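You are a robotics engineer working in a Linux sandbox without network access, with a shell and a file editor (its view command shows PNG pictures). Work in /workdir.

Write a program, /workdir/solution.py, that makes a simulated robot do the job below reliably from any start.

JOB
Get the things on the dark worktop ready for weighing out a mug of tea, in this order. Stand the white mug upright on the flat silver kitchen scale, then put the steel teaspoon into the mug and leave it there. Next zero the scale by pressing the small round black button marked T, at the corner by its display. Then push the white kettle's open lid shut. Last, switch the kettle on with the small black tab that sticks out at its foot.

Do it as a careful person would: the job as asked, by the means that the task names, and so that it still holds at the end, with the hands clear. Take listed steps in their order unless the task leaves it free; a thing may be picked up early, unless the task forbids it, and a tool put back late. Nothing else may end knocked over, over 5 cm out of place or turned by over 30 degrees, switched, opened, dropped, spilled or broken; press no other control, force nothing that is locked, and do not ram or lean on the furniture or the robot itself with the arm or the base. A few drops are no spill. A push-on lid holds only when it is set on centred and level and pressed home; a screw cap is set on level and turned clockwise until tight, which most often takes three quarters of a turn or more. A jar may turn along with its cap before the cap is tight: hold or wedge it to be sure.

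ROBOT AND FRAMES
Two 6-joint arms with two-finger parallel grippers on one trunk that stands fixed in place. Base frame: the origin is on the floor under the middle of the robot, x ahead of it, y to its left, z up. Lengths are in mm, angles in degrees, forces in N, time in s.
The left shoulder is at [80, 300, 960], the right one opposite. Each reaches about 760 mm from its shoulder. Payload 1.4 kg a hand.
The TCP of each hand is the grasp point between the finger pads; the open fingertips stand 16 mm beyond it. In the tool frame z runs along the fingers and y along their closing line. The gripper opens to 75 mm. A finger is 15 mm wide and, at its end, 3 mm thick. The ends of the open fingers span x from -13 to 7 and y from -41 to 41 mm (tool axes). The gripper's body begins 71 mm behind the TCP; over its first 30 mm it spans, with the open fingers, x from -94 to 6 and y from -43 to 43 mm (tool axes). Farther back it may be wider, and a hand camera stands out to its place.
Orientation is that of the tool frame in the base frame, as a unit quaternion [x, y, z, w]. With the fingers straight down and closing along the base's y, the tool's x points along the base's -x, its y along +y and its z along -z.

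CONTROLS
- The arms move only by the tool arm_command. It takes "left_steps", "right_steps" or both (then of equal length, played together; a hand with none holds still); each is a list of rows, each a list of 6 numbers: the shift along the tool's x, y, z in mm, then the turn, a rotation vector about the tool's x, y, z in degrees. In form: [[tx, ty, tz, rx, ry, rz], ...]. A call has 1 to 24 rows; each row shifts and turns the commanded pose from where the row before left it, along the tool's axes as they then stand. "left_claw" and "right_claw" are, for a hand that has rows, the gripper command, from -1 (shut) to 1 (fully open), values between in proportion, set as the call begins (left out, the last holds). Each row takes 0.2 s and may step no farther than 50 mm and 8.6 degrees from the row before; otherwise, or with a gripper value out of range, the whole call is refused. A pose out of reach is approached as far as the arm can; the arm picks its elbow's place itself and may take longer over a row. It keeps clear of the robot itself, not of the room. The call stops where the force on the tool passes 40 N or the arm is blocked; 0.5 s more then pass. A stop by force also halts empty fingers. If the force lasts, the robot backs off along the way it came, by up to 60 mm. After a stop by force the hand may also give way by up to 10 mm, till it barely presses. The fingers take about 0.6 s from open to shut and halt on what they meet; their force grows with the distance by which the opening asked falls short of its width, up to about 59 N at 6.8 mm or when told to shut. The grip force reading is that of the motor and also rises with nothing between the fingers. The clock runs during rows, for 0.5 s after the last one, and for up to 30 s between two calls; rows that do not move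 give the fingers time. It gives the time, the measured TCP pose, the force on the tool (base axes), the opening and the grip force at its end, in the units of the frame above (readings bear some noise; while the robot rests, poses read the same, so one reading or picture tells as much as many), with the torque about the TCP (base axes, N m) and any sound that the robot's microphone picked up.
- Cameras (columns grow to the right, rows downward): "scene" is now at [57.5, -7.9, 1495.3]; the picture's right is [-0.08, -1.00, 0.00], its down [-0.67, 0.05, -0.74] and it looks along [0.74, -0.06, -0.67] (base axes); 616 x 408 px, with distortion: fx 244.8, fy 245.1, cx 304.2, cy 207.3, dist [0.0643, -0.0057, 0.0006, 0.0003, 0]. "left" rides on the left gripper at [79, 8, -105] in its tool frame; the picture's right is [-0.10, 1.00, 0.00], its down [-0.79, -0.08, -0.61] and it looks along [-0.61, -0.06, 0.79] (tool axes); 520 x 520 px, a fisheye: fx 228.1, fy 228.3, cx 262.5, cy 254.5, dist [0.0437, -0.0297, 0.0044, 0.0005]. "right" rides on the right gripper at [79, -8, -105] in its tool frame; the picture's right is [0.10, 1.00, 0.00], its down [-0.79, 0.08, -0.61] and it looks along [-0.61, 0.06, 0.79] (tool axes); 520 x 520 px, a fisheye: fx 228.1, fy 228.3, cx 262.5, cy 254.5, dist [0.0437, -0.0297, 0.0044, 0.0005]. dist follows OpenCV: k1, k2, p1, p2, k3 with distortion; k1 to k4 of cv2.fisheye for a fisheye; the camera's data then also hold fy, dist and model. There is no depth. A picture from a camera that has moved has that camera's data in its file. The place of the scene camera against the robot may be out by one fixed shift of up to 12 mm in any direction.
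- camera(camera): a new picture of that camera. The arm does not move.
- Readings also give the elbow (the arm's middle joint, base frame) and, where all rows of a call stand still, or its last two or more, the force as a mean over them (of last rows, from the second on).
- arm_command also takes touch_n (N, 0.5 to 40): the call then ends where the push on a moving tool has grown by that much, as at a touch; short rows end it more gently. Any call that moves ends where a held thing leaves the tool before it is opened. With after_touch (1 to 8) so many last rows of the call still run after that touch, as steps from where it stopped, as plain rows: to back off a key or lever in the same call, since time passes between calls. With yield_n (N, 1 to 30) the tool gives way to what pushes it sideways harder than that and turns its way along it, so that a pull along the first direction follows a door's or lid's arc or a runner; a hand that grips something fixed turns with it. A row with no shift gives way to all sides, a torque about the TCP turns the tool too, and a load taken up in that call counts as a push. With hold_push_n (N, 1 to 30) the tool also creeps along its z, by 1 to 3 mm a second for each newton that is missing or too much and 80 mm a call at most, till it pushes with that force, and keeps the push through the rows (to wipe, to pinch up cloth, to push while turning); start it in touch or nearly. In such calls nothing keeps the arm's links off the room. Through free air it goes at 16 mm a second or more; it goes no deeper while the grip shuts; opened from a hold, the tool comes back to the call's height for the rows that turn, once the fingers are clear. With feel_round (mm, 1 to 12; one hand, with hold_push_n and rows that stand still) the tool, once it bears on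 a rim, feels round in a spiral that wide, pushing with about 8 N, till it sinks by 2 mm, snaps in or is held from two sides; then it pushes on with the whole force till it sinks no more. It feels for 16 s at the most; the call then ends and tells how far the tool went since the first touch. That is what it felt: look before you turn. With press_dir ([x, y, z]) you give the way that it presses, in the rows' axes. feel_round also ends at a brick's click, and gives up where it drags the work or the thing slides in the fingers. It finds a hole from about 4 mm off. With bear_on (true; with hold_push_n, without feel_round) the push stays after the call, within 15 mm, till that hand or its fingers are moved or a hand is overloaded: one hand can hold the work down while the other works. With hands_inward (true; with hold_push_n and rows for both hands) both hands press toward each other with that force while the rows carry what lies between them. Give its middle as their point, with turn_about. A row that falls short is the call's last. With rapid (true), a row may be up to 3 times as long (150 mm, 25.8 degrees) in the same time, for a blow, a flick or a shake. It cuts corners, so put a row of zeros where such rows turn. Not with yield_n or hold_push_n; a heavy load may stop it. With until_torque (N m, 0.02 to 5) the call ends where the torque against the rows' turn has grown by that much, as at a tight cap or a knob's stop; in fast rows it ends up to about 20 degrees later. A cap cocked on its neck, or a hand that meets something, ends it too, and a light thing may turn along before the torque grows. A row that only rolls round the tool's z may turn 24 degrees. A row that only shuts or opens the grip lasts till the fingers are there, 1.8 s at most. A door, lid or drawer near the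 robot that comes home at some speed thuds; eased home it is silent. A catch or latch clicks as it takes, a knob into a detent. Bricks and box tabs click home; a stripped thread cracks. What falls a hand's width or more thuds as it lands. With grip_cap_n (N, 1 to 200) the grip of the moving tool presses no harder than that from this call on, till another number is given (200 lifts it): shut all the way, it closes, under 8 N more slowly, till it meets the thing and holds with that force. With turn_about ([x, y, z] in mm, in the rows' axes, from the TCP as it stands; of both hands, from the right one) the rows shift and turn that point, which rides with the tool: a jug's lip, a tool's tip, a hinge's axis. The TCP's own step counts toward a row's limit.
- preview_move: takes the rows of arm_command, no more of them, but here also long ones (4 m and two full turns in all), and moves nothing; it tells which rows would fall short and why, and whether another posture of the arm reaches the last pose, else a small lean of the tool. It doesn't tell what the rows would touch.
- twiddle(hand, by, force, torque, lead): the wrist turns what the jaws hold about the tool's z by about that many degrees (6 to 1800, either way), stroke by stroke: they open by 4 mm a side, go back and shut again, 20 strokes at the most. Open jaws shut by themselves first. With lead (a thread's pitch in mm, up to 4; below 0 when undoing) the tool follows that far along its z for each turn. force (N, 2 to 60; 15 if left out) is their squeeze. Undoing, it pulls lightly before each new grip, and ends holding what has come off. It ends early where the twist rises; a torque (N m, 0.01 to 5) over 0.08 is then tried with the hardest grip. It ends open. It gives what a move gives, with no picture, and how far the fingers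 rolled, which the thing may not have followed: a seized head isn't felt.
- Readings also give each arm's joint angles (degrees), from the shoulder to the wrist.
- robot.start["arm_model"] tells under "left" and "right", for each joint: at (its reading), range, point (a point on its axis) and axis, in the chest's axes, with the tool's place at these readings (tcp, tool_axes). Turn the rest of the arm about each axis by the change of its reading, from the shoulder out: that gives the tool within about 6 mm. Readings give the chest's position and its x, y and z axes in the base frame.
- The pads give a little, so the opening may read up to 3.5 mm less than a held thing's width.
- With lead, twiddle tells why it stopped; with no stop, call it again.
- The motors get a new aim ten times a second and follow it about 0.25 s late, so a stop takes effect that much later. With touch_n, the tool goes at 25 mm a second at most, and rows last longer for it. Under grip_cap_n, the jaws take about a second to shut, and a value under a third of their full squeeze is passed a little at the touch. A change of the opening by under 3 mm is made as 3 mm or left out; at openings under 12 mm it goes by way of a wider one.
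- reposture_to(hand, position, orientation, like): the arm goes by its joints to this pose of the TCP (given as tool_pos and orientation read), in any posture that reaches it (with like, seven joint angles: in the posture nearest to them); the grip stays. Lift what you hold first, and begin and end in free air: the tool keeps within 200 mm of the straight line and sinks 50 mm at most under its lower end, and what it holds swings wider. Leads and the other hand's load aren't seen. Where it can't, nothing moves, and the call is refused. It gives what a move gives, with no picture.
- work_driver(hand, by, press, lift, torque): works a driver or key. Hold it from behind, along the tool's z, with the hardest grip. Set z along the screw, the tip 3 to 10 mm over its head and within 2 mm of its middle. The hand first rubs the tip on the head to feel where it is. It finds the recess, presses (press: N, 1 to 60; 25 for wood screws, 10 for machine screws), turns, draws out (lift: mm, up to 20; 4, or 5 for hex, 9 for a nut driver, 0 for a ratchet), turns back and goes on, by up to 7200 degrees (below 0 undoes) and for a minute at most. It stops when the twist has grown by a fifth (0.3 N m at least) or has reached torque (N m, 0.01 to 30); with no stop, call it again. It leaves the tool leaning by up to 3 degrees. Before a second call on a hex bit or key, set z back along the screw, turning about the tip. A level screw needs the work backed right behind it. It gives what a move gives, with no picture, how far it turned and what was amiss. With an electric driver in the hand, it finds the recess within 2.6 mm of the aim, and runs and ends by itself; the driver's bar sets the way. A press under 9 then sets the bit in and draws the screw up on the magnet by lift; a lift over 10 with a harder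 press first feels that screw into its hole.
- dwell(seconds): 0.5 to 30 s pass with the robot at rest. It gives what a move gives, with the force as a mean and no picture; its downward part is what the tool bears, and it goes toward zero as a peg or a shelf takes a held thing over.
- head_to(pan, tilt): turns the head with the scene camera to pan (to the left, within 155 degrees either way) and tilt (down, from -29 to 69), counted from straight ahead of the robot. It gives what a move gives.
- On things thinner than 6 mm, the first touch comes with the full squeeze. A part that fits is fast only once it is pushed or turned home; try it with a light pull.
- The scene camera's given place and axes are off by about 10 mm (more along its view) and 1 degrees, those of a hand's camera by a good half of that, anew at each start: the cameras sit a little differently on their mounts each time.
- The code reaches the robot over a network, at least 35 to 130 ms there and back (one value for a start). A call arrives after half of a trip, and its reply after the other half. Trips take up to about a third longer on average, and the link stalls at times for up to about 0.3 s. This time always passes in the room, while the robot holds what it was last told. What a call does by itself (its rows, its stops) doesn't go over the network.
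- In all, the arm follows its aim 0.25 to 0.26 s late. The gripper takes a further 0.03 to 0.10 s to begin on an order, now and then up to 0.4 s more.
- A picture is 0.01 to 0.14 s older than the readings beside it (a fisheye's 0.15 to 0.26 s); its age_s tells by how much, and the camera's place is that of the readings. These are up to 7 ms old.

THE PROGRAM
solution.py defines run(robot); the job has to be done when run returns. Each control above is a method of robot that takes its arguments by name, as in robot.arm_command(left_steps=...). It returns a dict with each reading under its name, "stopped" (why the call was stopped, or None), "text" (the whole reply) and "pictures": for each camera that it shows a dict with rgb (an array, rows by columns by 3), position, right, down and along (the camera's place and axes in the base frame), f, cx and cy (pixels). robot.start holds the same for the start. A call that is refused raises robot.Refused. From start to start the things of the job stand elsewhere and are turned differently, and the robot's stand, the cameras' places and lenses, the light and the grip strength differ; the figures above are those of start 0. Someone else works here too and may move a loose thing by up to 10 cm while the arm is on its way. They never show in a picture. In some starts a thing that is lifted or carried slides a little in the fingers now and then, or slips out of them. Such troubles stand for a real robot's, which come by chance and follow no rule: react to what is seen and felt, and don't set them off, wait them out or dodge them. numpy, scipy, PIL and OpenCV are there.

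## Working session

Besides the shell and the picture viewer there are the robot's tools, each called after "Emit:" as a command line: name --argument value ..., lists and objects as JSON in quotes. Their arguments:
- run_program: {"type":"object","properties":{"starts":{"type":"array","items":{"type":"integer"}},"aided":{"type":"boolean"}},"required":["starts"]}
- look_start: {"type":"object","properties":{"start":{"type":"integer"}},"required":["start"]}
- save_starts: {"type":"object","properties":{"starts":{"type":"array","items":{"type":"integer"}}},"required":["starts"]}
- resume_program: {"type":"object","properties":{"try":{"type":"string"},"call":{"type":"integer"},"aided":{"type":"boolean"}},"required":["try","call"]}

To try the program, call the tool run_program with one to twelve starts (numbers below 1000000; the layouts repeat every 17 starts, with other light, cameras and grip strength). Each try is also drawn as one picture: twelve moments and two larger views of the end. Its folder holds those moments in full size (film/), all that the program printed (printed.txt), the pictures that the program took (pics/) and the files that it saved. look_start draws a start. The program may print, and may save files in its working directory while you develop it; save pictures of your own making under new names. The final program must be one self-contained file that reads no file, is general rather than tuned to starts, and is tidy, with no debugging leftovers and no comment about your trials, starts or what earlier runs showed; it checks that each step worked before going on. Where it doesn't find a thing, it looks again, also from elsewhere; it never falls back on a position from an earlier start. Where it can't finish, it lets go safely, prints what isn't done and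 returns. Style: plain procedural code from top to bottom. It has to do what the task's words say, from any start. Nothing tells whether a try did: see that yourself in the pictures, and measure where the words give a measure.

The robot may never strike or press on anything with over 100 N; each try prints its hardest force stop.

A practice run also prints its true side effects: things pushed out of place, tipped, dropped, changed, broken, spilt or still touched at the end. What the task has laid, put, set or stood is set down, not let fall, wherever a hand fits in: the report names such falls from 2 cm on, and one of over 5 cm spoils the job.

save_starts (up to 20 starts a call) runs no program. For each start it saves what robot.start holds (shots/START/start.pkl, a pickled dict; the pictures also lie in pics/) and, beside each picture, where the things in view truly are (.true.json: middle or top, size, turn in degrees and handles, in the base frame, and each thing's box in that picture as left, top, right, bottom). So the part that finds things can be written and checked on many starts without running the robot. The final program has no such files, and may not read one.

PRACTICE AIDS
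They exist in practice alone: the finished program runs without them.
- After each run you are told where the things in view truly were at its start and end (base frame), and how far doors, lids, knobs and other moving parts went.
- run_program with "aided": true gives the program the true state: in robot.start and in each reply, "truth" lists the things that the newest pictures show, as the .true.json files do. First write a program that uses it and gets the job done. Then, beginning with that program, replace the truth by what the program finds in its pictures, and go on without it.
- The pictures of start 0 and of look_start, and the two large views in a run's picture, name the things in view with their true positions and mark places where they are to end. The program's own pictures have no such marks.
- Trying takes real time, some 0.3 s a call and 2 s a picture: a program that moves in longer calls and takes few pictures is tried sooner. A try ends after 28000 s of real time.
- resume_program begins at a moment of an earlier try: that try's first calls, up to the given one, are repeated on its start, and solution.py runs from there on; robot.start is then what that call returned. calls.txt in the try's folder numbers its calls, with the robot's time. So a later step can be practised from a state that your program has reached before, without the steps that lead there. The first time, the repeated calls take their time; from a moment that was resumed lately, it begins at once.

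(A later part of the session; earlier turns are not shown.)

```bash
cd /workdir; cat > dump.py <<'E'
import pickle,json,sys,numpy as np
for s in map(int,sys.argv[1:]):
    d=pickle.load(open(f'shots/{s}/start.pkl','rb'))
    t=json.load(open(f'shots/{s}/pics/000_scene.true.json'))['things']
    p=d['pictures']['scene']
    print('==',s,'head',d['head pan, tilt'],'L',d['left_tool_pos'],'R',d['right_tool_pos'],'chest',d['chest position'],'f',p['f'],p['rgb'].shape,p['position'],d['pictures']['left']['f'],d['pictures']['left']['rgb'].shape)
    for x in t:
        print('   ',{k:v for k,v in x.items() if k not in('box','moves','tilt')})
E
python3 dump.py $(seq 0 16) | cut -c1-260
```

```text
== 0 head [-4.4, 41.9] L [396.7, 301.5, 892.3] R [288.2, -571.7, 893.3] chest [0.1, 0.1, 960.1] f 244.8 (408, 616, 3) [  57.5   -7.9 1495.3] 228.1 (520, 520, 3)
    {'name': 'mug', 'centre': [614.0, -355.0, 957.0], 'size': [116.0, 78.0, 95.0], 'yaw': 142.0, 'foot_top_z': [910.0, 1005.0], 'handles': [[572.0, -322.0, 965.0]]}
    {'name': 'kitchen scale pan', 'top': [637.0, 192.0, 928.0], 'size': [146.0, 140.0], 'yaw': 180.0}
    {'name': 'teaspoon', 'centre': [599.0, -126.0, 917.0], 'size': [140.0, 29.0, 14.0], 'yaw': -134.0, 'foot_top_z': [910.0, 924.0], 'handles': [[613.0, -112.0, 917.0]]}
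    {'name': 'tea mug', 'top': [628.0, -366.0, 917.0], 'size': [51.0, 51.0], 'yaw': 142.0}
    {'name': 'kitchen scale tare button', 'centre': [582.0, 296.0, 929.0], 'handles': [[582.0, 296.0, 931.0]], 'axis': [0.0, 0.0, -1.0], 'now': -0.0, 'shut_open': [0.0, 2.0]}
    {'name': 'kettle lid', 'centre': [763.0, -155.0, 1182.0], 'handles': [[762.0, -176.0, 1202.0]], 'axis': [1.0, 0.0, 0.0], 'pivot': [762.0, -164.0, 1125.0], 'now': 82.0, 'shut_open': [0.0, 82.0]}
    {'name': 'kettle switch', 'centre': [665.0, -157.0, 948.0], 'handles': [[661.0, -160.0, 952.0]], 'axis': [0.5, -0.87, 0.0], 'pivot': [699.0, -138.0, 948.0], 'now': 0.0, 'shut_open': [0.0, 14.0]}
    {'name': 'kitchen scale', 'centre': [637.0, 210.0, 919.0], 'size': [170.0, 220.0, 18.0], 'yaw': 180.0, 'foot_top_z': [910.0, 928.0]}
== 1 head [-18.0, 44.7] L [398.3, 296.9, 886.9] R [252.6, -595.3, 885.8] chest [0.0, -0.1, 960.1] f 236.7 (408, 616, 3) [  49.9  -31.2 1490.4] 228.1 (520, 520, 3)
    {'name': 'mug', 'centre': [525.0, -400.0, 957.0], 'size': [116.0, 78.0, 95.0], 'yaw': 43.0, 'foot_top_z': [910.0, 1005.0], 'handles': [[564.0, -363.0, 965.0]]}
    {'name': 'kitchen scale pan', 'top': [637.0, 92.0, 928.0], 'size': [146.0, 140.0], 'yaw': 180.0}
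    {'name': 'teaspoon', 'centre': [562.0, -214.0, 917.0], 'size': [140.0, 29.0, 14.0], 'yaw': -52.0, 'foot_top_z': [910.0, 924.0], 'handles': [[550.0, -199.0, 917.0]]}
    {'name': 'tea mug', 'top': [512.0, -412.0, 917.0], 'size': [51.0, 51.0], 'yaw': 43.0}
    {'name': 'kitchen scale tare button', 'centre': [582.0, 196.0, 929.0], 'handles': [[582.0, 196.0, 931.0]], 'axis': [0.0, 0.0, -1.0], 'now': -0.0, 'shut_open': [0.0, 2.0]}
    {'name': 'kettle lid', 'centre': [763.0, -255.0, 1182.0], 'handles': [[762.0, -276.0, 1202.0]], 'axis': [1.0, 0.0, 0.0], 'pivot': [762.0, -264.0, 1125.0], 'now': 82.0, 'shut_open': [0.0, 82.0]}
    {'name': 'kettle switch', 'centre': [665.0, -257.0, 948.0], 'handles': [[661.0, -260.0, 952.0]], 'axis': [0.5, -0.87, 0.0], 'pivot': [699.0, -238.0, 948.0], 'now': 0.0, 'shut_open': [0.0, 14.0]}
    {'name': 'kitchen scale', 'centre': [637.0, 110.0, 919.0], 'size': [170.0, 220.0, 18.0], 'yaw': 180.0, 'foot_top_z': [910.0, 928.0]}
== 2 head [-16.2, 33.9] L [305.8, 299.7, 885.0] R [233.5, -604.6, 885.6] chest [0.0, -0.1, 960.0] f 261.4 (408, 616, 3) [  60.7  -31.1 1510.5] 228.1 (520, 520, 3)
    {'name': 'mug', 'centre': [513.0, -378.0, 957.0], 'size': [116.0, 78.0, 95.0], 'yaw': 23.0, 'foot_top_z': [910.0, 1005.0], 'handles': [[563.0, -357.0, 965.0]]}
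    {'name': 'kitchen scale pan', 'top': [587.0, 42.0, 928.0], 'size': [146.0, 140.0], 'yaw': 180.0}
    {'name': 'teaspoon', 'centre': [553.0, -229.0, 917.0], 'size': [140.0, 29.0, 14.0], 'yaw': 98.0, 'foot_top_z': [910.0, 924.0], 'handles': [[556.0, -248.0, 917.0]]}
    {'name': 'tea mug', 'top': [497.0, -385.0, 917.0], 'size': [51.0, 51.0], 'yaw': 23.0}
    {'name': 'kitchen scale tare button', 'centre': [532.0, 146.0, 929.0], 'handles': [[532.0, 146.0, 931.0]], 'axis': [0.0, 0.0, -1.0], 'now': -0.0, 'shut_open': [0.0, 2.0]}
    {'name': 'kettle lid', 'centre': [713.0, -305.0, 1182.0], 'handles': [[712.0, -326.0, 1202.0]], 'axis': [1.0, 0.0, 0.0], 'pivot': [712.0, -314.0, 1125.0], 'now': 82.0, 'shut_open': [0.0, 82.0]}
    {'name': 'kettle switch', 'centre': [615.0, -307.0, 948.0], 'handles': [[611.0, -310.0, 952.0]], 'axis': [0.5, -0.87, 0.0], 'pivot': [649.0, -288.0, 948.0], 'now': 0.0, 'shut_open': [0.0, 14.0]}
    {'name': 'kitchen scale', 'centre': [587.0, 60.0, 919.0], 'size': [170.0, 220.0, 18.0], 'yaw': 180.0, 'foot_top_z': [910.0, 928.0]}
== 3 head [0.8, 42.7] L [397.9, 303.0, 885.4] R [296.6, -567.7, 887.9] chest [0.0, -0.0, 960.1] f 240.1 (408, 616, 3) [  57.     1.5 1494. ] 228.1 (520, 520, 3)
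    {'name': 'mug', 'centre': [551.0, -305.0, 957.0], 'size': [116.0, 78.0, 95.0], 'yaw': -143.0, 'foot_top_z': [910.0, 1005.0], 'handles': [[508.0, -337.0, 965.0]]}
    {'name': 'kitchen scale pan', 'top': [637.0, 192.0, 928.0], 'size': [146.0, 140.0], 'yaw': 180.0}
    {'name': 'teaspoon', 'centre': [568.0, -94.0, 917.0], 'size': [140.0, 29.0, 14.0], 'yaw': -173.0, 'foot_top_z': [910.0, 924.0], 'handles': [[587.0, -92.0, 917.0]]}
    {'name': 'tea mug', 'top': [565.0, -294.0, 917.0], 'size': [51.0, 51.0], 'yaw': -143.0}
    {'name': 'kitchen scale tare button', 'centre': [582.0, 296.0, 929.0], 'handles': [[582.0, 296.0, 931.0]], 'axis': [0.0, 0.0, -1.0], 'now': -0.0, 'shut_open': [0.0, 2.0]}
    {'name': 'kettle lid', 'centre': [763.0, -155.0, 1182.0], 'handles': [[762.0, -176.0, 1202.0]], 'axis': [1.0, 0.0, 0.0], 'pivot': [762.0, -164.0, 1125.0], 'now': 82.0, 'shut_open': [0.0, 82.0]}
    {'name': 'kettle switch', 'centre': [665.0, -157.0, 948.0], 'handles': [[661.0, -160.0, 952.0]], 'axis': [0.5, -0.87, 0.0], 'pivot': [699.0, -138.0, 948.0], 'now': 0.0, 'shut_open': [0.0, 14.0]}
    {'name': 'kitchen scale', 'centre': [637.0, 210.0, 919.0], 'size': [170.0, 220.0, 18.0], 'yaw': 180.0, 'foot_top_z': [910.0, 928.0]}
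== 4 head [1.8, 35.1] L [394.0, 300.4, 885.0] R [397.3, -300.0, 884.7] chest [0.0, 0.1, 959.9] f 288.1 (408, 616, 3) [  64.1    3.6 1508.2] 228.1 (520, 520, 3)
    {'name': 'mug', 'centre': [554.0, -186.0, 957.0], 'size': [116.0, 78.0, 95.0], 'yaw': -5.0, 'foot_top_z': [910.0, 1005.0], 'handles': [[607.0, -190.0, 965.0]]}
    {'name': 'kitchen scale pan', 'top': [637.0, 192.0, 928.0], 'size': [146.0, 140.0], 'yaw': 180.0}
    {'name': 'teaspoon', 'centre': [640.0, -45.0, 917.0], 'size': [140.0, 29.0, 14.0], 'yaw': 90.0, 'foot_top_z': [910.0, 924.0], 'handles': [[640.0, -64.0, 917.0]]}
    {'name': 'kitchen scale tare button', 'centre': [582.0, 296.0, 929.0], 'handles': [[582.0, 296.0, 931.0]], 'axis': [0.0, 0.0, -1.0], 'now': -0.0, 'shut_open': [0.0, 2.0]}
    {'name': 'kettle lid', 'centre': [763.0, -155.0, 1182.0], 'handles': [[762.0, -176.0, 1202.0]], 'axis': [1.0, 0.0, 0.0], 'pivot': [762.0, -164.0, 1125.0], 'now': 82.0, 'shut_open': [0.0, 82.0]}
    {'name': 'kettle switch', 'centre': [665.0, -157.0, 948.0], 'handles': [[661.0, -160.0, 952.0]], 'axis': [0.5, -0.87, 0.0], 'pivot': [699.0, -138.0, 948.0], 'now': 0.0, 'shut_open': [0.0, 14.0]}
    {'name': 'kitchen scale', 'centre': [637.0, 210.0, 919.0], 'size': [170.0, 220.0, 18.0], 'yaw': 180.0, 'foot_top_z': [910.0, 928.0]}
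    {'name': 'kitchen timer', 'centre': [750.0, -330.0, 927.0], 'size': [62.0, 62.0, 34.0], 'yaw': -90.0, 'foot_top_z': [910.0, 944.0]}
    {'name': 'dial', 'centre': [750.0, -330.0, 958.0], 'axis': [0.0, 0.0, -1.0], 'pivot': [750.0, -330.0, 949.0], 'now': 0.0, 'shut_open': [0.0, 355.0]}
    {'name': 'top sink counter drawer', 'centre': [719.0, -89.0, 787.0], 'handles': [[474.0, -89.0, 805.0]], 'axis': [-1.0, 0.0, 0.0], 'now': 0.0, 'shut_open': [0.0, 475.0]}
    {'name': 'kettle base', 'centre': [762.0, -102.0, 921.0], 'size': [179.0, 179.0, 23.0], 'yaw': -90.0, 'foot_top_z': [910.0, 933.0]}
    {'name': 'kettle', 'centre': [762.0, -133.0, 1024.0], 'size': [219.0, 156.0, 196.0], 'yaw': -90.0, 'foot_top_z': [926.0, 1122.0], 'handles': [[762.0, -227.0, 1039.0]]}
== 5 head [1.8, 44.4] L [397.1, 297.4, 885.3] R [307.1, -298.5, 884.7] chest [-0.0, -0.1, 959.9] f 239.3 (408, 616, 3) [  55.2    3.2 1491. ] 228.1 (520, 520, 3)
    {'name': 'mug', 'centre': [532.0, -211.0, 957.0], 'size': [116.0, 78.0, 95.0], 'yaw': 65.0, 'foot_top_z': [910.0, 1005.0], 'handles': [[554.0, -162.0, 965.0]]}
    {'name': 'kitchen scale pan', 'top': [637.0, 192.0, 928.0], 'size': [146.0, 140.0], 'yaw': 180.0}
    {'name': 'teaspoon', 'centre': [565.0, -27.0, 917.0], 'size': [140.0, 29.0, 14.0], 'yaw': -19.0, 'foot_top_z': [910.0, 924.0], 'handles': [[547.0, -21.0, 917.0]]}
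    {'name': 'kitchen scale tare button', 'centre': [582.0, 296.0, 929.0], 'handles': [[582.0, 296.0, 931.0]], 'axis': [0.0, 0.0, -1.0], 'now': -0.0, 'shut_open': [0.0, 2.0]}
    {'name': 'kettle lid', 'centre': [763.0, -155.0, 1182.0], 'handles': [[762.0, -176.0, 1202.0]], 'axis': [1.0, 0.0, 0.0], 'pivot': [762.0, -164.0, 1125.0], 'now': 82.0, 'shut_open': [0.0, 82.0]}
    {'name': 'kettle switch', 'centre': [665.0, -157.0, 948.0], 'handles': [[661.0, -160.0, 952.0]], 'axis': [0.5, -0.87, 0.0], 'pivot': [699.0, -138.0, 948.0], 'now': 0.0, 'shut_open': [0.0, 14.0]}
    {'name': 'kitchen scale', 'centre': [637.0, 210.0, 919.0], 'size': [170.0, 220.0, 18.0], 'yaw': 180.0, 'foot_top_z': [910.0, 928.0]}
    {'name': 'kitchen timer', 'centre': [750.0, -330.0, 927.0], 'size': [62.0, 62.0, 34.0], 'yaw': -90.0, 'foot_top_z': [910.0, 944.0]}
    {'name': 'dial', 'centre': [750.0, -330.0, 958.0], 'axis': [0.0, 0.0, -1.0], 'pivot': [750.0, -330.0, 949.0], 'now': 0.0, 'shut_open': [0.0, 355.0]}
== 6 head [6.4, 45.3] L [395.3, 303.0, 885.5] R [396.9, -300.0, 884.6] chest [0.1, 0.1, 960.0] f 266.7 (408, 616, 3) [  53.6   11.2 1489.4] 228.1 (520, 520, 3)
    {'name': 'mug', 'centre': [559.0, -175.0, 957.0], 'size': [116.0, 78.0, 95.0], 'yaw': -50.0, 'foot_top_z': [910.0, 1005.0], 'handles': [[593.0, -215.0, 965.0]]}
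    {'name': 'kitchen scale pan', 'top': [637.0, 192.0, 928.0], 'size': [146.0, 140.0], 'yaw': 180.0}
    {'name': 'teaspoon', 'centre': [579.0, 12.0, 917.0], 'size': [140.0, 29.0, 14.0], 'yaw': -18.0, 'foot_top_z': [910.0, 924.0], 'handles': [[561.0, 18.0, 917.0]]}
    {'name': 'tea mug', 'top': [547.0, -161.0, 917.0], 'size': [51.0, 51.0], 'yaw': -50.0}
    {'name': 'kitchen scale tare button', 'centre': [582.0, 296.0, 929.0], 'handles': [[582.0, 296.0, 931.0]], 'axis': [0.0, 0.0, -1.0], 'now': -0.0, 'shut_open': [0.0, 2.0]}
    {'name': 'kettle lid', 'centre': [763.0, -155.0, 1182.0], 'handles': [[762.0, -176.0, 1202.0]], 'axis': [1.0, 0.0, 0.0], 'pivot': [762.0, -164.0, 1125.0], 'now': 82.0, 'shut_open': [0.0, 82.0]}
    {'name': 'kettle switch', 'centre': [665.0, -157.0, 948.0], 'handles': [[661.0, -160.0, 952.0]], 'axis': [0.5, -0.87, 0.0], 'pivot': [699.0, -138.0, 948.0], 'now': 0.0, 'shut_open': [0.0, 14.0]}
    {'name': 'kitchen scale', 'centre': [637.0, 210.0, 919.0], 'size': [170.0, 220.0, 18.0], 'yaw': 180.0, 'foot_top_z': [910.0, 928.0]}
    {'name': 'kitchen timer', 'centre': [750.0, -330.0, 927.0], 'size': [62.0, 62.0, 34.0], 'yaw': -90.0, 'foot_top_z': [910.0, 944.0]}
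    {'name': 'dial', 'centre': [750.0, -330.0, 958.0], 'axis': [0.0, 0.0, -1.0], 'pivot': [750.0, -330.0, 949.0], 'now': 0.0, 'shut_open': [0.0, 355.0]}
    {'name': 'top sink counter drawer', 'centre': [719.0, -89.0, 787.0], 'handles': [[474.0, -89.0, 805.0]], 'axis': [-1.0, 0.0, 0.0], 'now': 0.0, 'shut_open': [0.0, 475.0]}
    {'name': 'kettle base', 'centre': [762.0, -102.0, 921.0], 'size': [179.0, 179.0, 23.0], 'yaw': -90.0, 'foot_top_z': [910.0, 933.0]}
    {'name': 'kettle', 'centre': [762.0, -133.0, 1024.0], 'size': [219.0, 156.0, 196.0], 'yaw': -90.0, 'foot_top_z': [926.0, 1122.0], 'handles': [[762.0, -227.0, 1039.0]]}
== 7 head [-5.6, 43.6] L [396.4, 302.7, 885.4] R [397.7, -299.6, 884.6] chest [0.0, -0.1, 960.1] f 242.4 (408, 616, 3) [  55.6  -10.  1492.4] 228.1 (520, 520, 3)
    {'name': 'mug', 'centre': [575.0, -159.0, 957.0], 'size': [116.0, 78.0, 95.0], 'yaw': 68.0, 'foot_top_z': [910.0, 1005.0], 'handles': [[595.0, -110.0, 965.0]]}
    {'name': 'kitchen scale pan', 'top': [637.0, 192.0, 928.0], 'size': [146.0, 140.0], 'yaw': 180.0}
    {'name': 'teaspoon', 'centre': [592.0, 14.0, 917.0], 'size': [140.0, 29.0, 14.0], 'yaw': 103.0, 'foot_top_z': [910.0, 924.0], 'handles': [[596.0, -5.0, 917.0]]}
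    {'name': 'tea mug', 'top': [568.0, -176.0, 917.0], 'size': [51.0, 51.0], 'yaw': 68.0}
    {'name': 'kitchen scale tare button', 'centre': [582.0, 296.0, 929.0], 'handles': [[582.0, 296.0, 931.0]], 'axis': [0.0, 0.0, -1.0], 'now': -0.0, 'shut_open': [0.0, 2.0]}
    {'name': 'kettle lid', 'centre': [763.0, -155.0, 1182.0], 'handles': [[762.0, -176.0, 1202.0]], 'axis': [1.0, 0.0, 0.0], 'pivot': [762.0, -164.0, 1125.0], 'now': 82.0, 'shut_open': [0.0, 82.0]}
    {'name': 'kettle switch', 'centre': [665.0, -157.0, 948.0], 'handles': [[661.0, -160.0, 952.0]], 'axis': [0.5, -0.87, 0.0], 'pivot': [699.0, -138.0, 948.0], 'now': 0.0, 'shut_open': [0.0, 14.0]}
    {'name': 'kitchen scale', 'centre': [637.0, 210.0, 919.0], 'size': [170.0, 220.0, 18.0], 'yaw': 180.0, 'foot_top_z': [910.0, 928.0]}
    {'name': 'kitchen timer', 'centre': [750.0, -330.0, 927.0], 'size': [62.0, 62.0, 34.0], 'yaw': -90.0, 'foot_top_z': [910.0, 944.0]}
    {'name': 'dial', 'centre': [750.0, -330.0, 958.0], 'axis': [0.0, 0.0, -1.0], 'pivot': [750.0, -330.0, 949.0], 'now': 0.0, 'shut_open': [0.0, 355.0]}
    {'name': 'top sink counter drawer', 'centre': [719.0, -89.0, 787.0], 'handles': [[474.0, -89.0, 805.0]], 'axis': [-1.0, 0.0, 0.0], 'now': 0.0, 'shut_open': [0.0, 475.0]}
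    {'name': 'kettle base', 'centre': [762.0, -102.0, 921.0], 'size': [179.0, 179.0, 23.0], 'yaw': -90.0, 'foot_top_z': [910.0, 933.0]}
    {'name': 'kettle', 'centre': [762.0, -133.0, 1024.0], 'size': [219.0, 156.0, 196.0], 'yaw': -90.0, 'foot_top_z': [926.0, 1122.0], 'handles': [[762.0, -227.0, 1039.0]]}
== 8 head [-22.0, 39.6] L [306.2, 298.1, 884.1] R [223.1, -610.5, 885.9] chest [0.0, 0.2, 960.1] f 229.2 (408, 616, 3) [  52.5  -39.8 1499.6] 228.1 (520, 520, 3)
    {'name': 'mug', 'centre': [496.0, -447.0, 957.0], 'size': [116.0, 78.0, 95.0], 'yaw': 62.0, 'foot_top_z': [910.0, 1005.0], 'handles': [[521.0, -400.0, 965.0]]}
    {'name': 'kitchen scale pan', 'top': [587.0, 42.0, 928.0], 'size': [146.0, 140.0], 'yaw': 180.0}
    {'name': 'teaspoon', 'centre': [490.0, -211.0, 917.0], 'size': [140.0, 29.0, 14.0], 'yaw': -48.0, 'foot_top_z': [910.0, 924.0], 'handles': [[477.0, -197.0, 917.0]]}
    {'name': 'tea mug', 'top': [488.0, -463.0, 917.0], 'size': [51.0, 51.0], 'yaw': 62.0}
    {'name': 'kitchen scale tare button', 'centre': [532.0, 146.0, 929.0], 'handles': [[532.0, 146.0, 931.0]], 'axis': [0.0, 0.0, -1.0], 'now': -0.0, 'shut_open': [0.0, 2.0]}
    {'name': 'kettle lid', 'centre': [713.0, -305.0, 1182.0], 'handles': [[712.0, -326.0, 1202.0]], 'axis': [1.0, 0.0, 0.0], 'pivot': [712.0, -314.0, 1125.0], 'now': 82.0, 'shut_open': [0.0, 82.0]}
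    {'name': 'kettle switch', 'centre': [615.0, -307.0, 948.0], 'handles': [[611.0, -310.0, 952.0]], 'axis': [0.5, -0.87, 0.0], 'pivot': [649.0, -288.0, 948.0], 'now': 0.0, 'shut_open': [0.0, 14.0]}
    {'name': 'kitchen scale', 'centre': [587.0, 60.0, 919.0], 'size': [170.0, 220.0, 18.0], 'yaw': 180.0, 'foot_top_z': [910.0, 928.0]}
== 9 head [-17.9, 44.5] L [305.1, 300.8, 885.0] R [224.2, -609.8, 886.5] chest [-0.0, 0.0, 960.1] f 273.8 (408, 616, 3) [  50.2  -31.  1490.8] 228.1 (520, 520, 3)
    {'name': 'mug', 'centre': [529.0, -482.0, 957.0], 'size': [116.0, 78.0, 95.0], 'yaw': -138.0, 'foot_top_z': [910.0, 1005.0], 'handles': [[489.0, -518.0, 965.0]]}
    {'name': 'kitchen scale pan', 'top': [587.0, 42.0, 928.0], 'size': [146.0, 140.0], 'yaw': 180.0}
    {'name': 'teaspoon', 'centre': [469.0, -233.0, 917.0], 'size': [140.0, 29.0, 14.0], 'yaw': 66.0, 'foot_top_z': [910.0, 924.0], 'handles': [[461.0, -251.0, 917.0]]}
    {'name': 'tea mug', 'top': [542.0, -470.0, 917.0], 'size': [51.0, 51.0], 'yaw': -138.0}
    {'name': 'kitchen scale tare button', 'centre': [532.0, 146.0, 929.0], 'handles': [[532.0, 146.0, 931.0]], 'axis': [0.0, 0.0, -1.0], 'now': -0.0, 'shut_open': [0.0, 2.0]}
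    {'name': 'kettle lid', 'centre': [713.0, -305.0, 1182.0], 'handles': [[712.0, -326.0, 1202.0]], 'axis': [1.0, 0.0, 0.0], 'pivot': [712.0, -314.0, 1125.0], 'now': 82.0, 'shut_open': [0.0, 82.0]}
    {'name': 'kettle switch', 'centre': [615.0, -307.0, 948.0], 'handles': [[611.0, -310.0, 952.0]], 'axis': [0.5, -0.87, 0.0], 'pivot': [649.0, -288.0, 948.0], 'now': 0.0, 'shut_open': [0.0, 14.0]}
    {'name': 'kitchen scale', 'centre': [587.0, 60.0, 919.0], 'size': [170.0, 220.0, 18.0], 'yaw': 180.0, 'foot_top_z': [910.0, 928.0]}
== 10 head [-3.2, 44.4] L [306.6, 298.0, 885.7] R [240.6, -601.8, 887.4] chest [0.1, 0.1, 960.0] f 227.1 (408, 616, 3) [  55.    -5.6 1490.8] 228.1 (520, 520, 3)
    {'name': 'mug', 'centre': [544.0, -368.0, 957.0], 'size': [116.0, 78.0, 95.0], 'yaw': -53.0, 'foot_top_z': [910.0, 1005.0], 'handles': [[576.0, -411.0, 965.0]]}
    {'name': 'kitchen scale pan', 'top': [587.0, 42.0, 928.0], 'size': [146.0, 140.0], 'yaw': 180.0}
    {'name': 'teaspoon', 'centre': [529.0, -112.0, 917.0], 'size': [140.0, 29.0, 14.0], 'yaw': -18.0, 'foot_top_z': [910.0, 924.0], 'handles': [[510.0, -106.0, 917.0]]}
    {'name': 'tea mug', 'top': [533.0, -354.0, 917.0], 'size': [51.0, 51.0], 'yaw': -53.0}
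    {'name': 'kitchen scale tare button', 'centre': [532.0, 146.0, 929.0], 'handles': [[532.0, 146.0, 931.0]], 'axis': [0.0, 0.0, -1.0], 'now': -0.0, 'shut_open': [0.0, 2.0]}
    {'name': 'kettle lid', 'centre': [713.0, -305.0, 1182.0], 'handles': [[712.0, -326.0, 1202.0]], 'axis': [1.0, 0.0, 0.0], 'pivot': [712.0, -314.0, 1125.0], 'now': 82.0, 'shut_open': [0.0, 82.0]}
    {'name': 'kettle switch', 'centre': [615.0, -307.0, 948.0], 'handles': [[611.0, -310.0, 952.0]], 'axis': [0.5, -0.87, 0.0], 'pivot': [649.0, -288.0, 948.0], 'now': 0.0, 'shut_open': [0.0, 14.0]}
    {'name': 'kitchen scale', 'centre': [587.0, 60.0, 919.0], 'size': [170.0, 220.0, 18.0], 'yaw': 180.0, 'foot_top_z': [910.0, 928.0]}
== 11 head [-7.4, 35.5] L [307.0, 300.0, 885.0] R [220.2, -611.2, 886.1] chest [-0.1, -0.1, 959.7] f 251.8 (408, 616, 3) [  62.9  -14.2 1507.3] 228.1 (520, 520, 3)
    {'name': 'mug', 'centre': [506.0, -484.0, 957.0], 'size': [116.0, 78.0, 95.0], 'yaw': -6.0, 'foot_top_z': [910.0, 1005.0], 'handles': [[559.0, -490.0, 965.0]]}
    {'name': 'kitchen scale pan', 'top': [587.0, 42.0, 928.0], 'size': [146.0, 140.0], 'yaw': 180.0}
    {'name': 'teaspoon', 'centre': [499.0, -253.0, 917.0], 'size': [140.0, 29.0, 14.0], 'yaw': -72.0, 'foot_top_z': [910.0, 924.0], 'handles': [[493.0, -235.0, 917.0]]}
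    {'name': 'tea mug', 'top': [488.0, -482.0, 917.0], 'size': [51.0, 51.0], 'yaw': -6.0}
    {'name': 'kitchen scale tare button', 'centre': [532.0, 146.0, 929.0], 'handles': [[532.0, 146.0, 931.0]], 'axis': [0.0, 0.0, -1.0], 'now': -0.0, 'shut_open': [0.0, 2.0]}
    {'name': 'kettle lid', 'centre': [713.0, -305.0, 1182.0], 'handles': [[712.0, -326.0, 1202.0]], 'axis': [1.0, 0.0, 0.0], 'pivot': [712.0, -314.0, 1125.0], 'now': 82.0, 'shut_open': [0.0, 82.0]}
    {'name': 'kettle switch', 'centre': [615.0, -307.0, 948.0], 'handles': [[611.0, -310.0, 952.0]], 'axis': [0.5, -0.87, 0.0], 'pivot': [649.0, -288.0, 948.0], 'now': 0.0, 'shut_open': [0.0, 14.0]}
    {'name': 'kitchen scale', 'centre': [587.0, 60.0, 919.0], 'size': [170.0, 220.0, 18.0], 'yaw': 180.0, 'foot_top_z': [910.0, 928.0]}
== 12 head [-11.7, 40.1] L [394.9, 300.9, 885.6] R [396.6, -300.0, 884.5] chest [0.1, 0.0, 960.1] f 268.0 (408, 616, 3) [  57.5  -21.5 1498.8] 228.1 (520, 520, 3)
    {'name': 'mug', 'centre': [553.0, -219.0, 957.0], 'size': [116.0, 78.0, 95.0], 'yaw': 89.0, 'foot_top_z': [910.0, 1005.0], 'handles': [[554.0, -166.0, 965.0]]}
    {'name': 'kitchen scale pan', 'top': [637.0, 192.0, 928.0], 'size': [146.0, 140.0], 'yaw': 180.0}
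    {'name': 'teaspoon', 'centre': [507.0, 35.0, 917.0], 'size': [140.0, 29.0, 14.0], 'yaw': -79.0, 'foot_top_z': [910.0, 924.0], 'handles': [[503.0, 54.0, 917.0]]}
    {'name': 'kitchen scale tare button', 'centre': [582.0, 296.0, 929.0], 'handles': [[582.0, 296.0, 931.0]], 'axis': [0.0, 0.0, -1.0], 'now': -0.0, 'shut_open': [0.0, 2.0]}
    {'name': 'kettle lid', 'centre': [763.0, -155.0, 1182.0], 'handles': [[762.0, -176.0, 1202.0]], 'axis': [1.0, 0.0, 0.0], 'pivot': [762.0, -164.0, 1125.0], 'now': 82.0, 'shut_open': [0.0, 82.0]}
    {'name': 'kettle switch', 'centre': [665.0, -157.0, 948.0], 'handles': [[661.0, -160.0, 952.0]], 'axis': [0.5, -0.87, 0.0], 'pivot': [699.0, -138.0, 948.0], 'now': 0.0, 'shut_open': [0.0, 14.0]}
    {'name': 'kitchen scale', 'centre': [637.0, 210.0, 919.0], 'size': [170.0, 220.0, 18.0], 'yaw': 180.0, 'foot_top_z': [910.0, 928.0]}
    {'name': 'kitchen timer', 'centre': [750.0, -330.0, 927.0], 'size': [62.0, 62.0, 34.0], 'yaw': -90.0, 'foot_top_z': [910.0, 944.0]}
    {'name': 'dial', 'centre': [750.0, -330.0, 958.0], 'axis': [0.0, 0.0, -1.0], 'pivot': [750.0, -330.0, 949.0], 'now': 0.0, 'shut_open': [0.0, 355.0]}
    {'name': 'top sink counter drawer', 'centre': [719.0, -89.0, 787.0], 'handles': [[474.0, -89.0, 805.0]], 'axis': [-1.0, 0.0, 0.0], 'now': 0.0, 'shut_open': [0.0, 475.0]}
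    {'name': 'kettle base', 'centre': [762.0, -102.0, 921.0], 'size': [179.0, 179.0, 23.0], 'yaw': -90.0, 'foot_top_z': [910.0, 933.0]}
    {'name': 'kettle', 'centre': [762.0, -133.0, 1024.0], 'size': [219.0, 156.0, 196.0], 'yaw': -90.0, 'foot_top_z': [926.0, 1122.0], 'handles': [[762.0, -227.0, 1039.0]]}
== 13 head [-20.0, 34.1] L [308.2, 298.1, 885.1] R [306.1, -300.6, 884.3] chest [-0.1, 0.0, 960.1] f 238.2 (408, 616, 3) [  58.2  -38.  1510. ] 228.1 (520, 520, 3)
    {'name': 'mug', 'centre': [546.0, -355.0, 957.0], 'size': [116.0, 78.0, 95.0], 'yaw': -84.0, 'foot_top_z': [910.0, 1005.0], 'handles': [[552.0, -408.0, 965.0]]}
    {'name': 'kitchen scale pan', 'top': [587.0, 42.0, 928.0], 'size': [146.0, 140.0], 'yaw': 180.0}
    {'name': 'teaspoon', 'centre': [451.0, -99.0, 917.0], 'size': [140.0, 29.0, 14.0], 'yaw': 72.0, 'foot_top_z': [910.0, 924.0], 'handles': [[445.0, -117.0, 917.0]]}
    {'name': 'tea mug', 'top': [544.0, -337.0, 917.0], 'size': [51.0, 51.0], 'yaw': -84.0}
    {'name': 'kitchen scale tare button', 'centre': [532.0, 146.0, 929.0], 'handles': [[532.0, 146.0, 931.0]], 'axis': [0.0, 0.0, -1.0], 'now': -0.0, 'shut_open': [0.0, 2.0]}
    {'name': 'kettle lid', 'centre': [713.0, -305.0, 1182.0], 'handles': [[712.0, -326.0, 1202.0]], 'axis': [1.0, 0.0, 0.0], 'pivot': [712.0, -314.0, 1125.0], 'now': 82.0, 'shut_open': [0.0, 82.0]}
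    {'name': 'kettle switch', 'centre': [615.0, -307.0, 948.0], 'handles': [[611.0, -310.0, 952.0]], 'axis': [0.5, -0.87, 0.0], 'pivot': [649.0, -288.0, 948.0], 'now': 0.0, 'shut_open': [0.0, 14.0]}
    {'name': 'kitchen scale', 'centre': [587.0, 60.0, 919.0], 'size': [170.0, 220.0, 18.0], 'yaw': 180.0, 'foot_top_z': [910.0, 928.0]}
    {'name': 'top sink counter drawer', 'centre': [669.0, -239.0, 787.0], 'handles': [[424.0, -239.0, 805.0]], 'axis': [-1.0, 0.0, 0.0], 'now': 0.0, 'shut_open': [0.0, 475.0]}
    {'name': 'kettle base', 'centre': [712.0, -252.0, 921.0], 'size': [179.0, 179.0, 23.0], 'yaw': -90.0, 'foot_top_z': [910.0, 933.0]}
    {'name': 'kettle', 'centre': [712.0, -283.0, 1024.0], 'size': [219.0, 156.0, 196.0], 'yaw': -90.0, 'foot_top_z': [926.0, 1122.0], 'handles': [[712.0, -377.0, 1039.0]]}
    {'name': 'kitchen timer', 'centre': [700.0, -480.0, 927.0], 'size': [62.0, 62.0, 34.0], 'yaw': -90.0, 'foot_top_z': [910.0, 944.0]}
    {'name': 'dial', 'centre': [700.0, -480.0, 958.0], 'axis': [0.0, 0.0, -1.0], 'pivot': [700.0, -480.0, 949.0], 'now': 0.0, 'shut_open': [0.0, 355.0]}
    {'name': 'second sink counter drawer', 'centre': [669.0, -239.0, 641.0], 'handles': [[424.0, -239.0, 659.0]], 'axis': [-1.0, 0.0, 0.0], 'now': 0.0, 'shut_open': [0.0, 475.0]}
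== 14 head [-9.7, 36.9] L [398.3, 301.7, 884.9] R [297.4, -565.3, 886.9] chest [0.0, -0.1, 960.1] f 257.3 (408, 616, 3) [  61.2  -18.3 1504.8] 228.1 (520, 520, 3)
    {'name': 'mug', 'centre': [565.0, -306.0, 957.0], 'size': [116.0, 78.0, 95.0], 'yaw': -19.0, 'foot_top_z': [910.0, 1005.0], 'handles': [[616.0, -323.0, 965.0]]}
    {'name': 'kitchen scale pan', 'top': [637.0, 192.0, 928.0], 'size': [146.0, 140.0], 'yaw': 180.0}
    {'name': 'teaspoon', 'centre': [495.0, -48.0, 917.0], 'size': [140.0, 29.0, 14.0], 'yaw': 97.0, 'foot_top_z': [910.0, 924.0], 'handles': [[498.0, -67.0, 917.0]]}
    {'name': 'tea mug', 'top': [548.0, -300.0, 917.0], 'size': [51.0, 51.0], 'yaw': -19.0}
    {'name': 'kitchen scale tare button', 'centre': [582.0, 296.0, 929.0], 'handles': [[582.0, 296.0, 931.0]], 'axis': [0.0, 0.0, -1.0], 'now': -0.0, 'shut_open': [0.0, 2.0]}
    {'name': 'kettle lid', 'centre': [763.0, -155.0, 1182.0], 'handles': [[762.0, -176.0, 1202.0]], 'axis': [1.0, 0.0, 0.0], 'pivot': [762.0, -164.0, 1125.0], 'now': 82.0, 'shut_open': [0.0, 82.0]}
    {'name': 'kettle switch', 'centre': [665.0, -157.0, 948.0], 'handles': [[661.0, -160.0, 952.0]], 'axis': [0.5, -0.87, 0.0], 'pivot': [699.0, -138.0, 948.0], 'now': 0.0, 'shut_open': [0.0, 14.0]}
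    {'name': 'kitchen scale', 'centre': [637.0, 210.0, 919.0], 'size': [170.0, 220.0, 18.0], 'yaw': 180.0, 'foot_top_z': [910.0, 928.0]}
== 15 head [-21.5, 34.9] L [305.1, 301.1, 885.2] R [228.3, -607.4, 886.3] chest [0.2, -0.0, 960.0] f 273.1 (408, 616, 3) [  56.7  -40.4 1508.4] 228.1 (520, 520, 3)
    {'name': 'mug', 'centre': [485.0, -418.0, 957.0], 'size': [116.0, 78.0, 95.0], 'yaw': -80.0, 'foot_top_z': [910.0, 1005.0], 'handles': [[495.0, -470.0, 965.0]]}
    {'name': 'kitchen scale pan', 'top': [587.0, 42.0, 928.0], 'size': [146.0, 140.0], 'yaw': 180.0}
    {'name': 'teaspoon', 'centre': [494.0, -265.0, 917.0], 'size': [140.0, 29.0, 14.0], 'yaw': 79.0, 'foot_top_z': [910.0, 924.0], 'handles': [[490.0, -284.0, 917.0]]}
    {'name': 'tea mug', 'top': [482.0, -400.0, 917.0], 'size': [51.0, 51.0], 'yaw': -80.0}
    {'name': 'kitchen scale tare button', 'centre': [532.0, 146.0, 929.0], 'handles': [[532.0, 146.0, 931.0]], 'axis': [0.0, 0.0, -1.0], 'now': -0.0, 'shut_open': [0.0, 2.0]}
    {'name': 'kettle lid', 'centre': [713.0, -305.0, 1182.0], 'handles': [[712.0, -326.0, 1202.0]], 'axis': [1.0, 0.0, 0.0], 'pivot': [712.0, -314.0, 1125.0], 'now': 82.0, 'shut_open': [0.0, 82.0]}
    {'name': 'kettle switch', 'centre': [615.0, -307.0, 948.0], 'handles': [[611.0, -310.0, 952.0]], 'axis': [0.5, -0.87, 0.0], 'pivot': [649.0, -288.0, 948.0], 'now': 0.0, 'shut_open': [0.0, 14.0]}
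    {'name': 'kitchen scale', 'centre': [587.0, 60.0, 919.0], 'size': [170.0, 220.0, 18.0], 'yaw': 180.0, 'foot_top_z': [910.0, 928.0]}
== 16 head [-16.5, 31.1] L [305.2, 300.2, 887.2] R [226.5, -609.0, 887.0] chest [-0.0, -0.0, 959.9] f 229.0 (408, 616, 3) [  62.6  -32.1 1516. ] 228.1 (520, 520, 3)
    {'name': 'mug', 'centre': [548.0, -516.0, 957.0], 'size': [116.0, 78.0, 95.0], 'yaw': 5.0, 'foot_top_z': [910.0, 1005.0], 'handles': [[601.0, -512.0, 965.0]]}
    {'name': 'kitchen scale pan', 'top': [587.0, 42.0, 928.0], 'size': [146.0, 140.0], 'yaw': 180.0}
    {'name': 'teaspoon', 'centre': [558.0, -89.0, 917.0], 'size': [140.0, 29.0, 14.0], 'yaw': 173.0, 'foot_top_z': [910.0, 924.0], 'handles': [[577.0, -91.0, 917.0]]}
    {'name': 'tea mug', 'top': [530.0, -518.0, 917.0], 'size': [51.0, 51.0], 'yaw': 5.0}
    {'name': 'kitchen scale tare button', 'centre': [532.0, 146.0, 929.0], 'handles': [[532.0, 146.0, 931.0]], 'axis': [0.0, 0.0, -1.0], 'now': -0.0, 'shut_open': [0.0, 2.0]}
    {'name': 'kettle lid', 'centre': [713.0, -305.0, 1182.0], 'handles': [[712.0, -326.0, 1202.0]], 'axis': [1.0, 0.0, 0.0], 'pivot': [712.0, -314.0, 1125.0], 'now': 82.0, 'shut_open': [0.0, 82.0]}
    {'name': 'kettle switch', 'centre': [615.0, -307.0, 948.0], 'handles': [[611.0, -310.0, 952.0]], 'axis': [0.5, -0.87, 0.0], 'pivot': [649.0, -288.0, 948.0], 'now': 0.0, 'shut_open': [0.0, 14.0]}
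    {'name': 'kitchen scale', 'centre': [587.0, 60.0, 919.0], 'size': [170.0, 220.0, 18.0], 'yaw': 180.0, 'foot_top_z': [910.0, 928.0]}
```

```bash
cd /workdir; mkdir -p v; python3 -c "
import cv2,numpy as np
ims=[cv2.resize(cv2.imread(f'shots/{s}/pics/000_scene.png'),(616,408)) for s in range(17)]
ims.append(ims[0]*0)
for k in range(3):
    a=ims[k*6:k*6+6]
    cv2.imwrite(f'v/m{k}.png',np.vstack([np.hstack(a[0:2]),np.hstack(a[2:4]),np.hstack(a[4:6])]))
"
```

```text
(no output)
```

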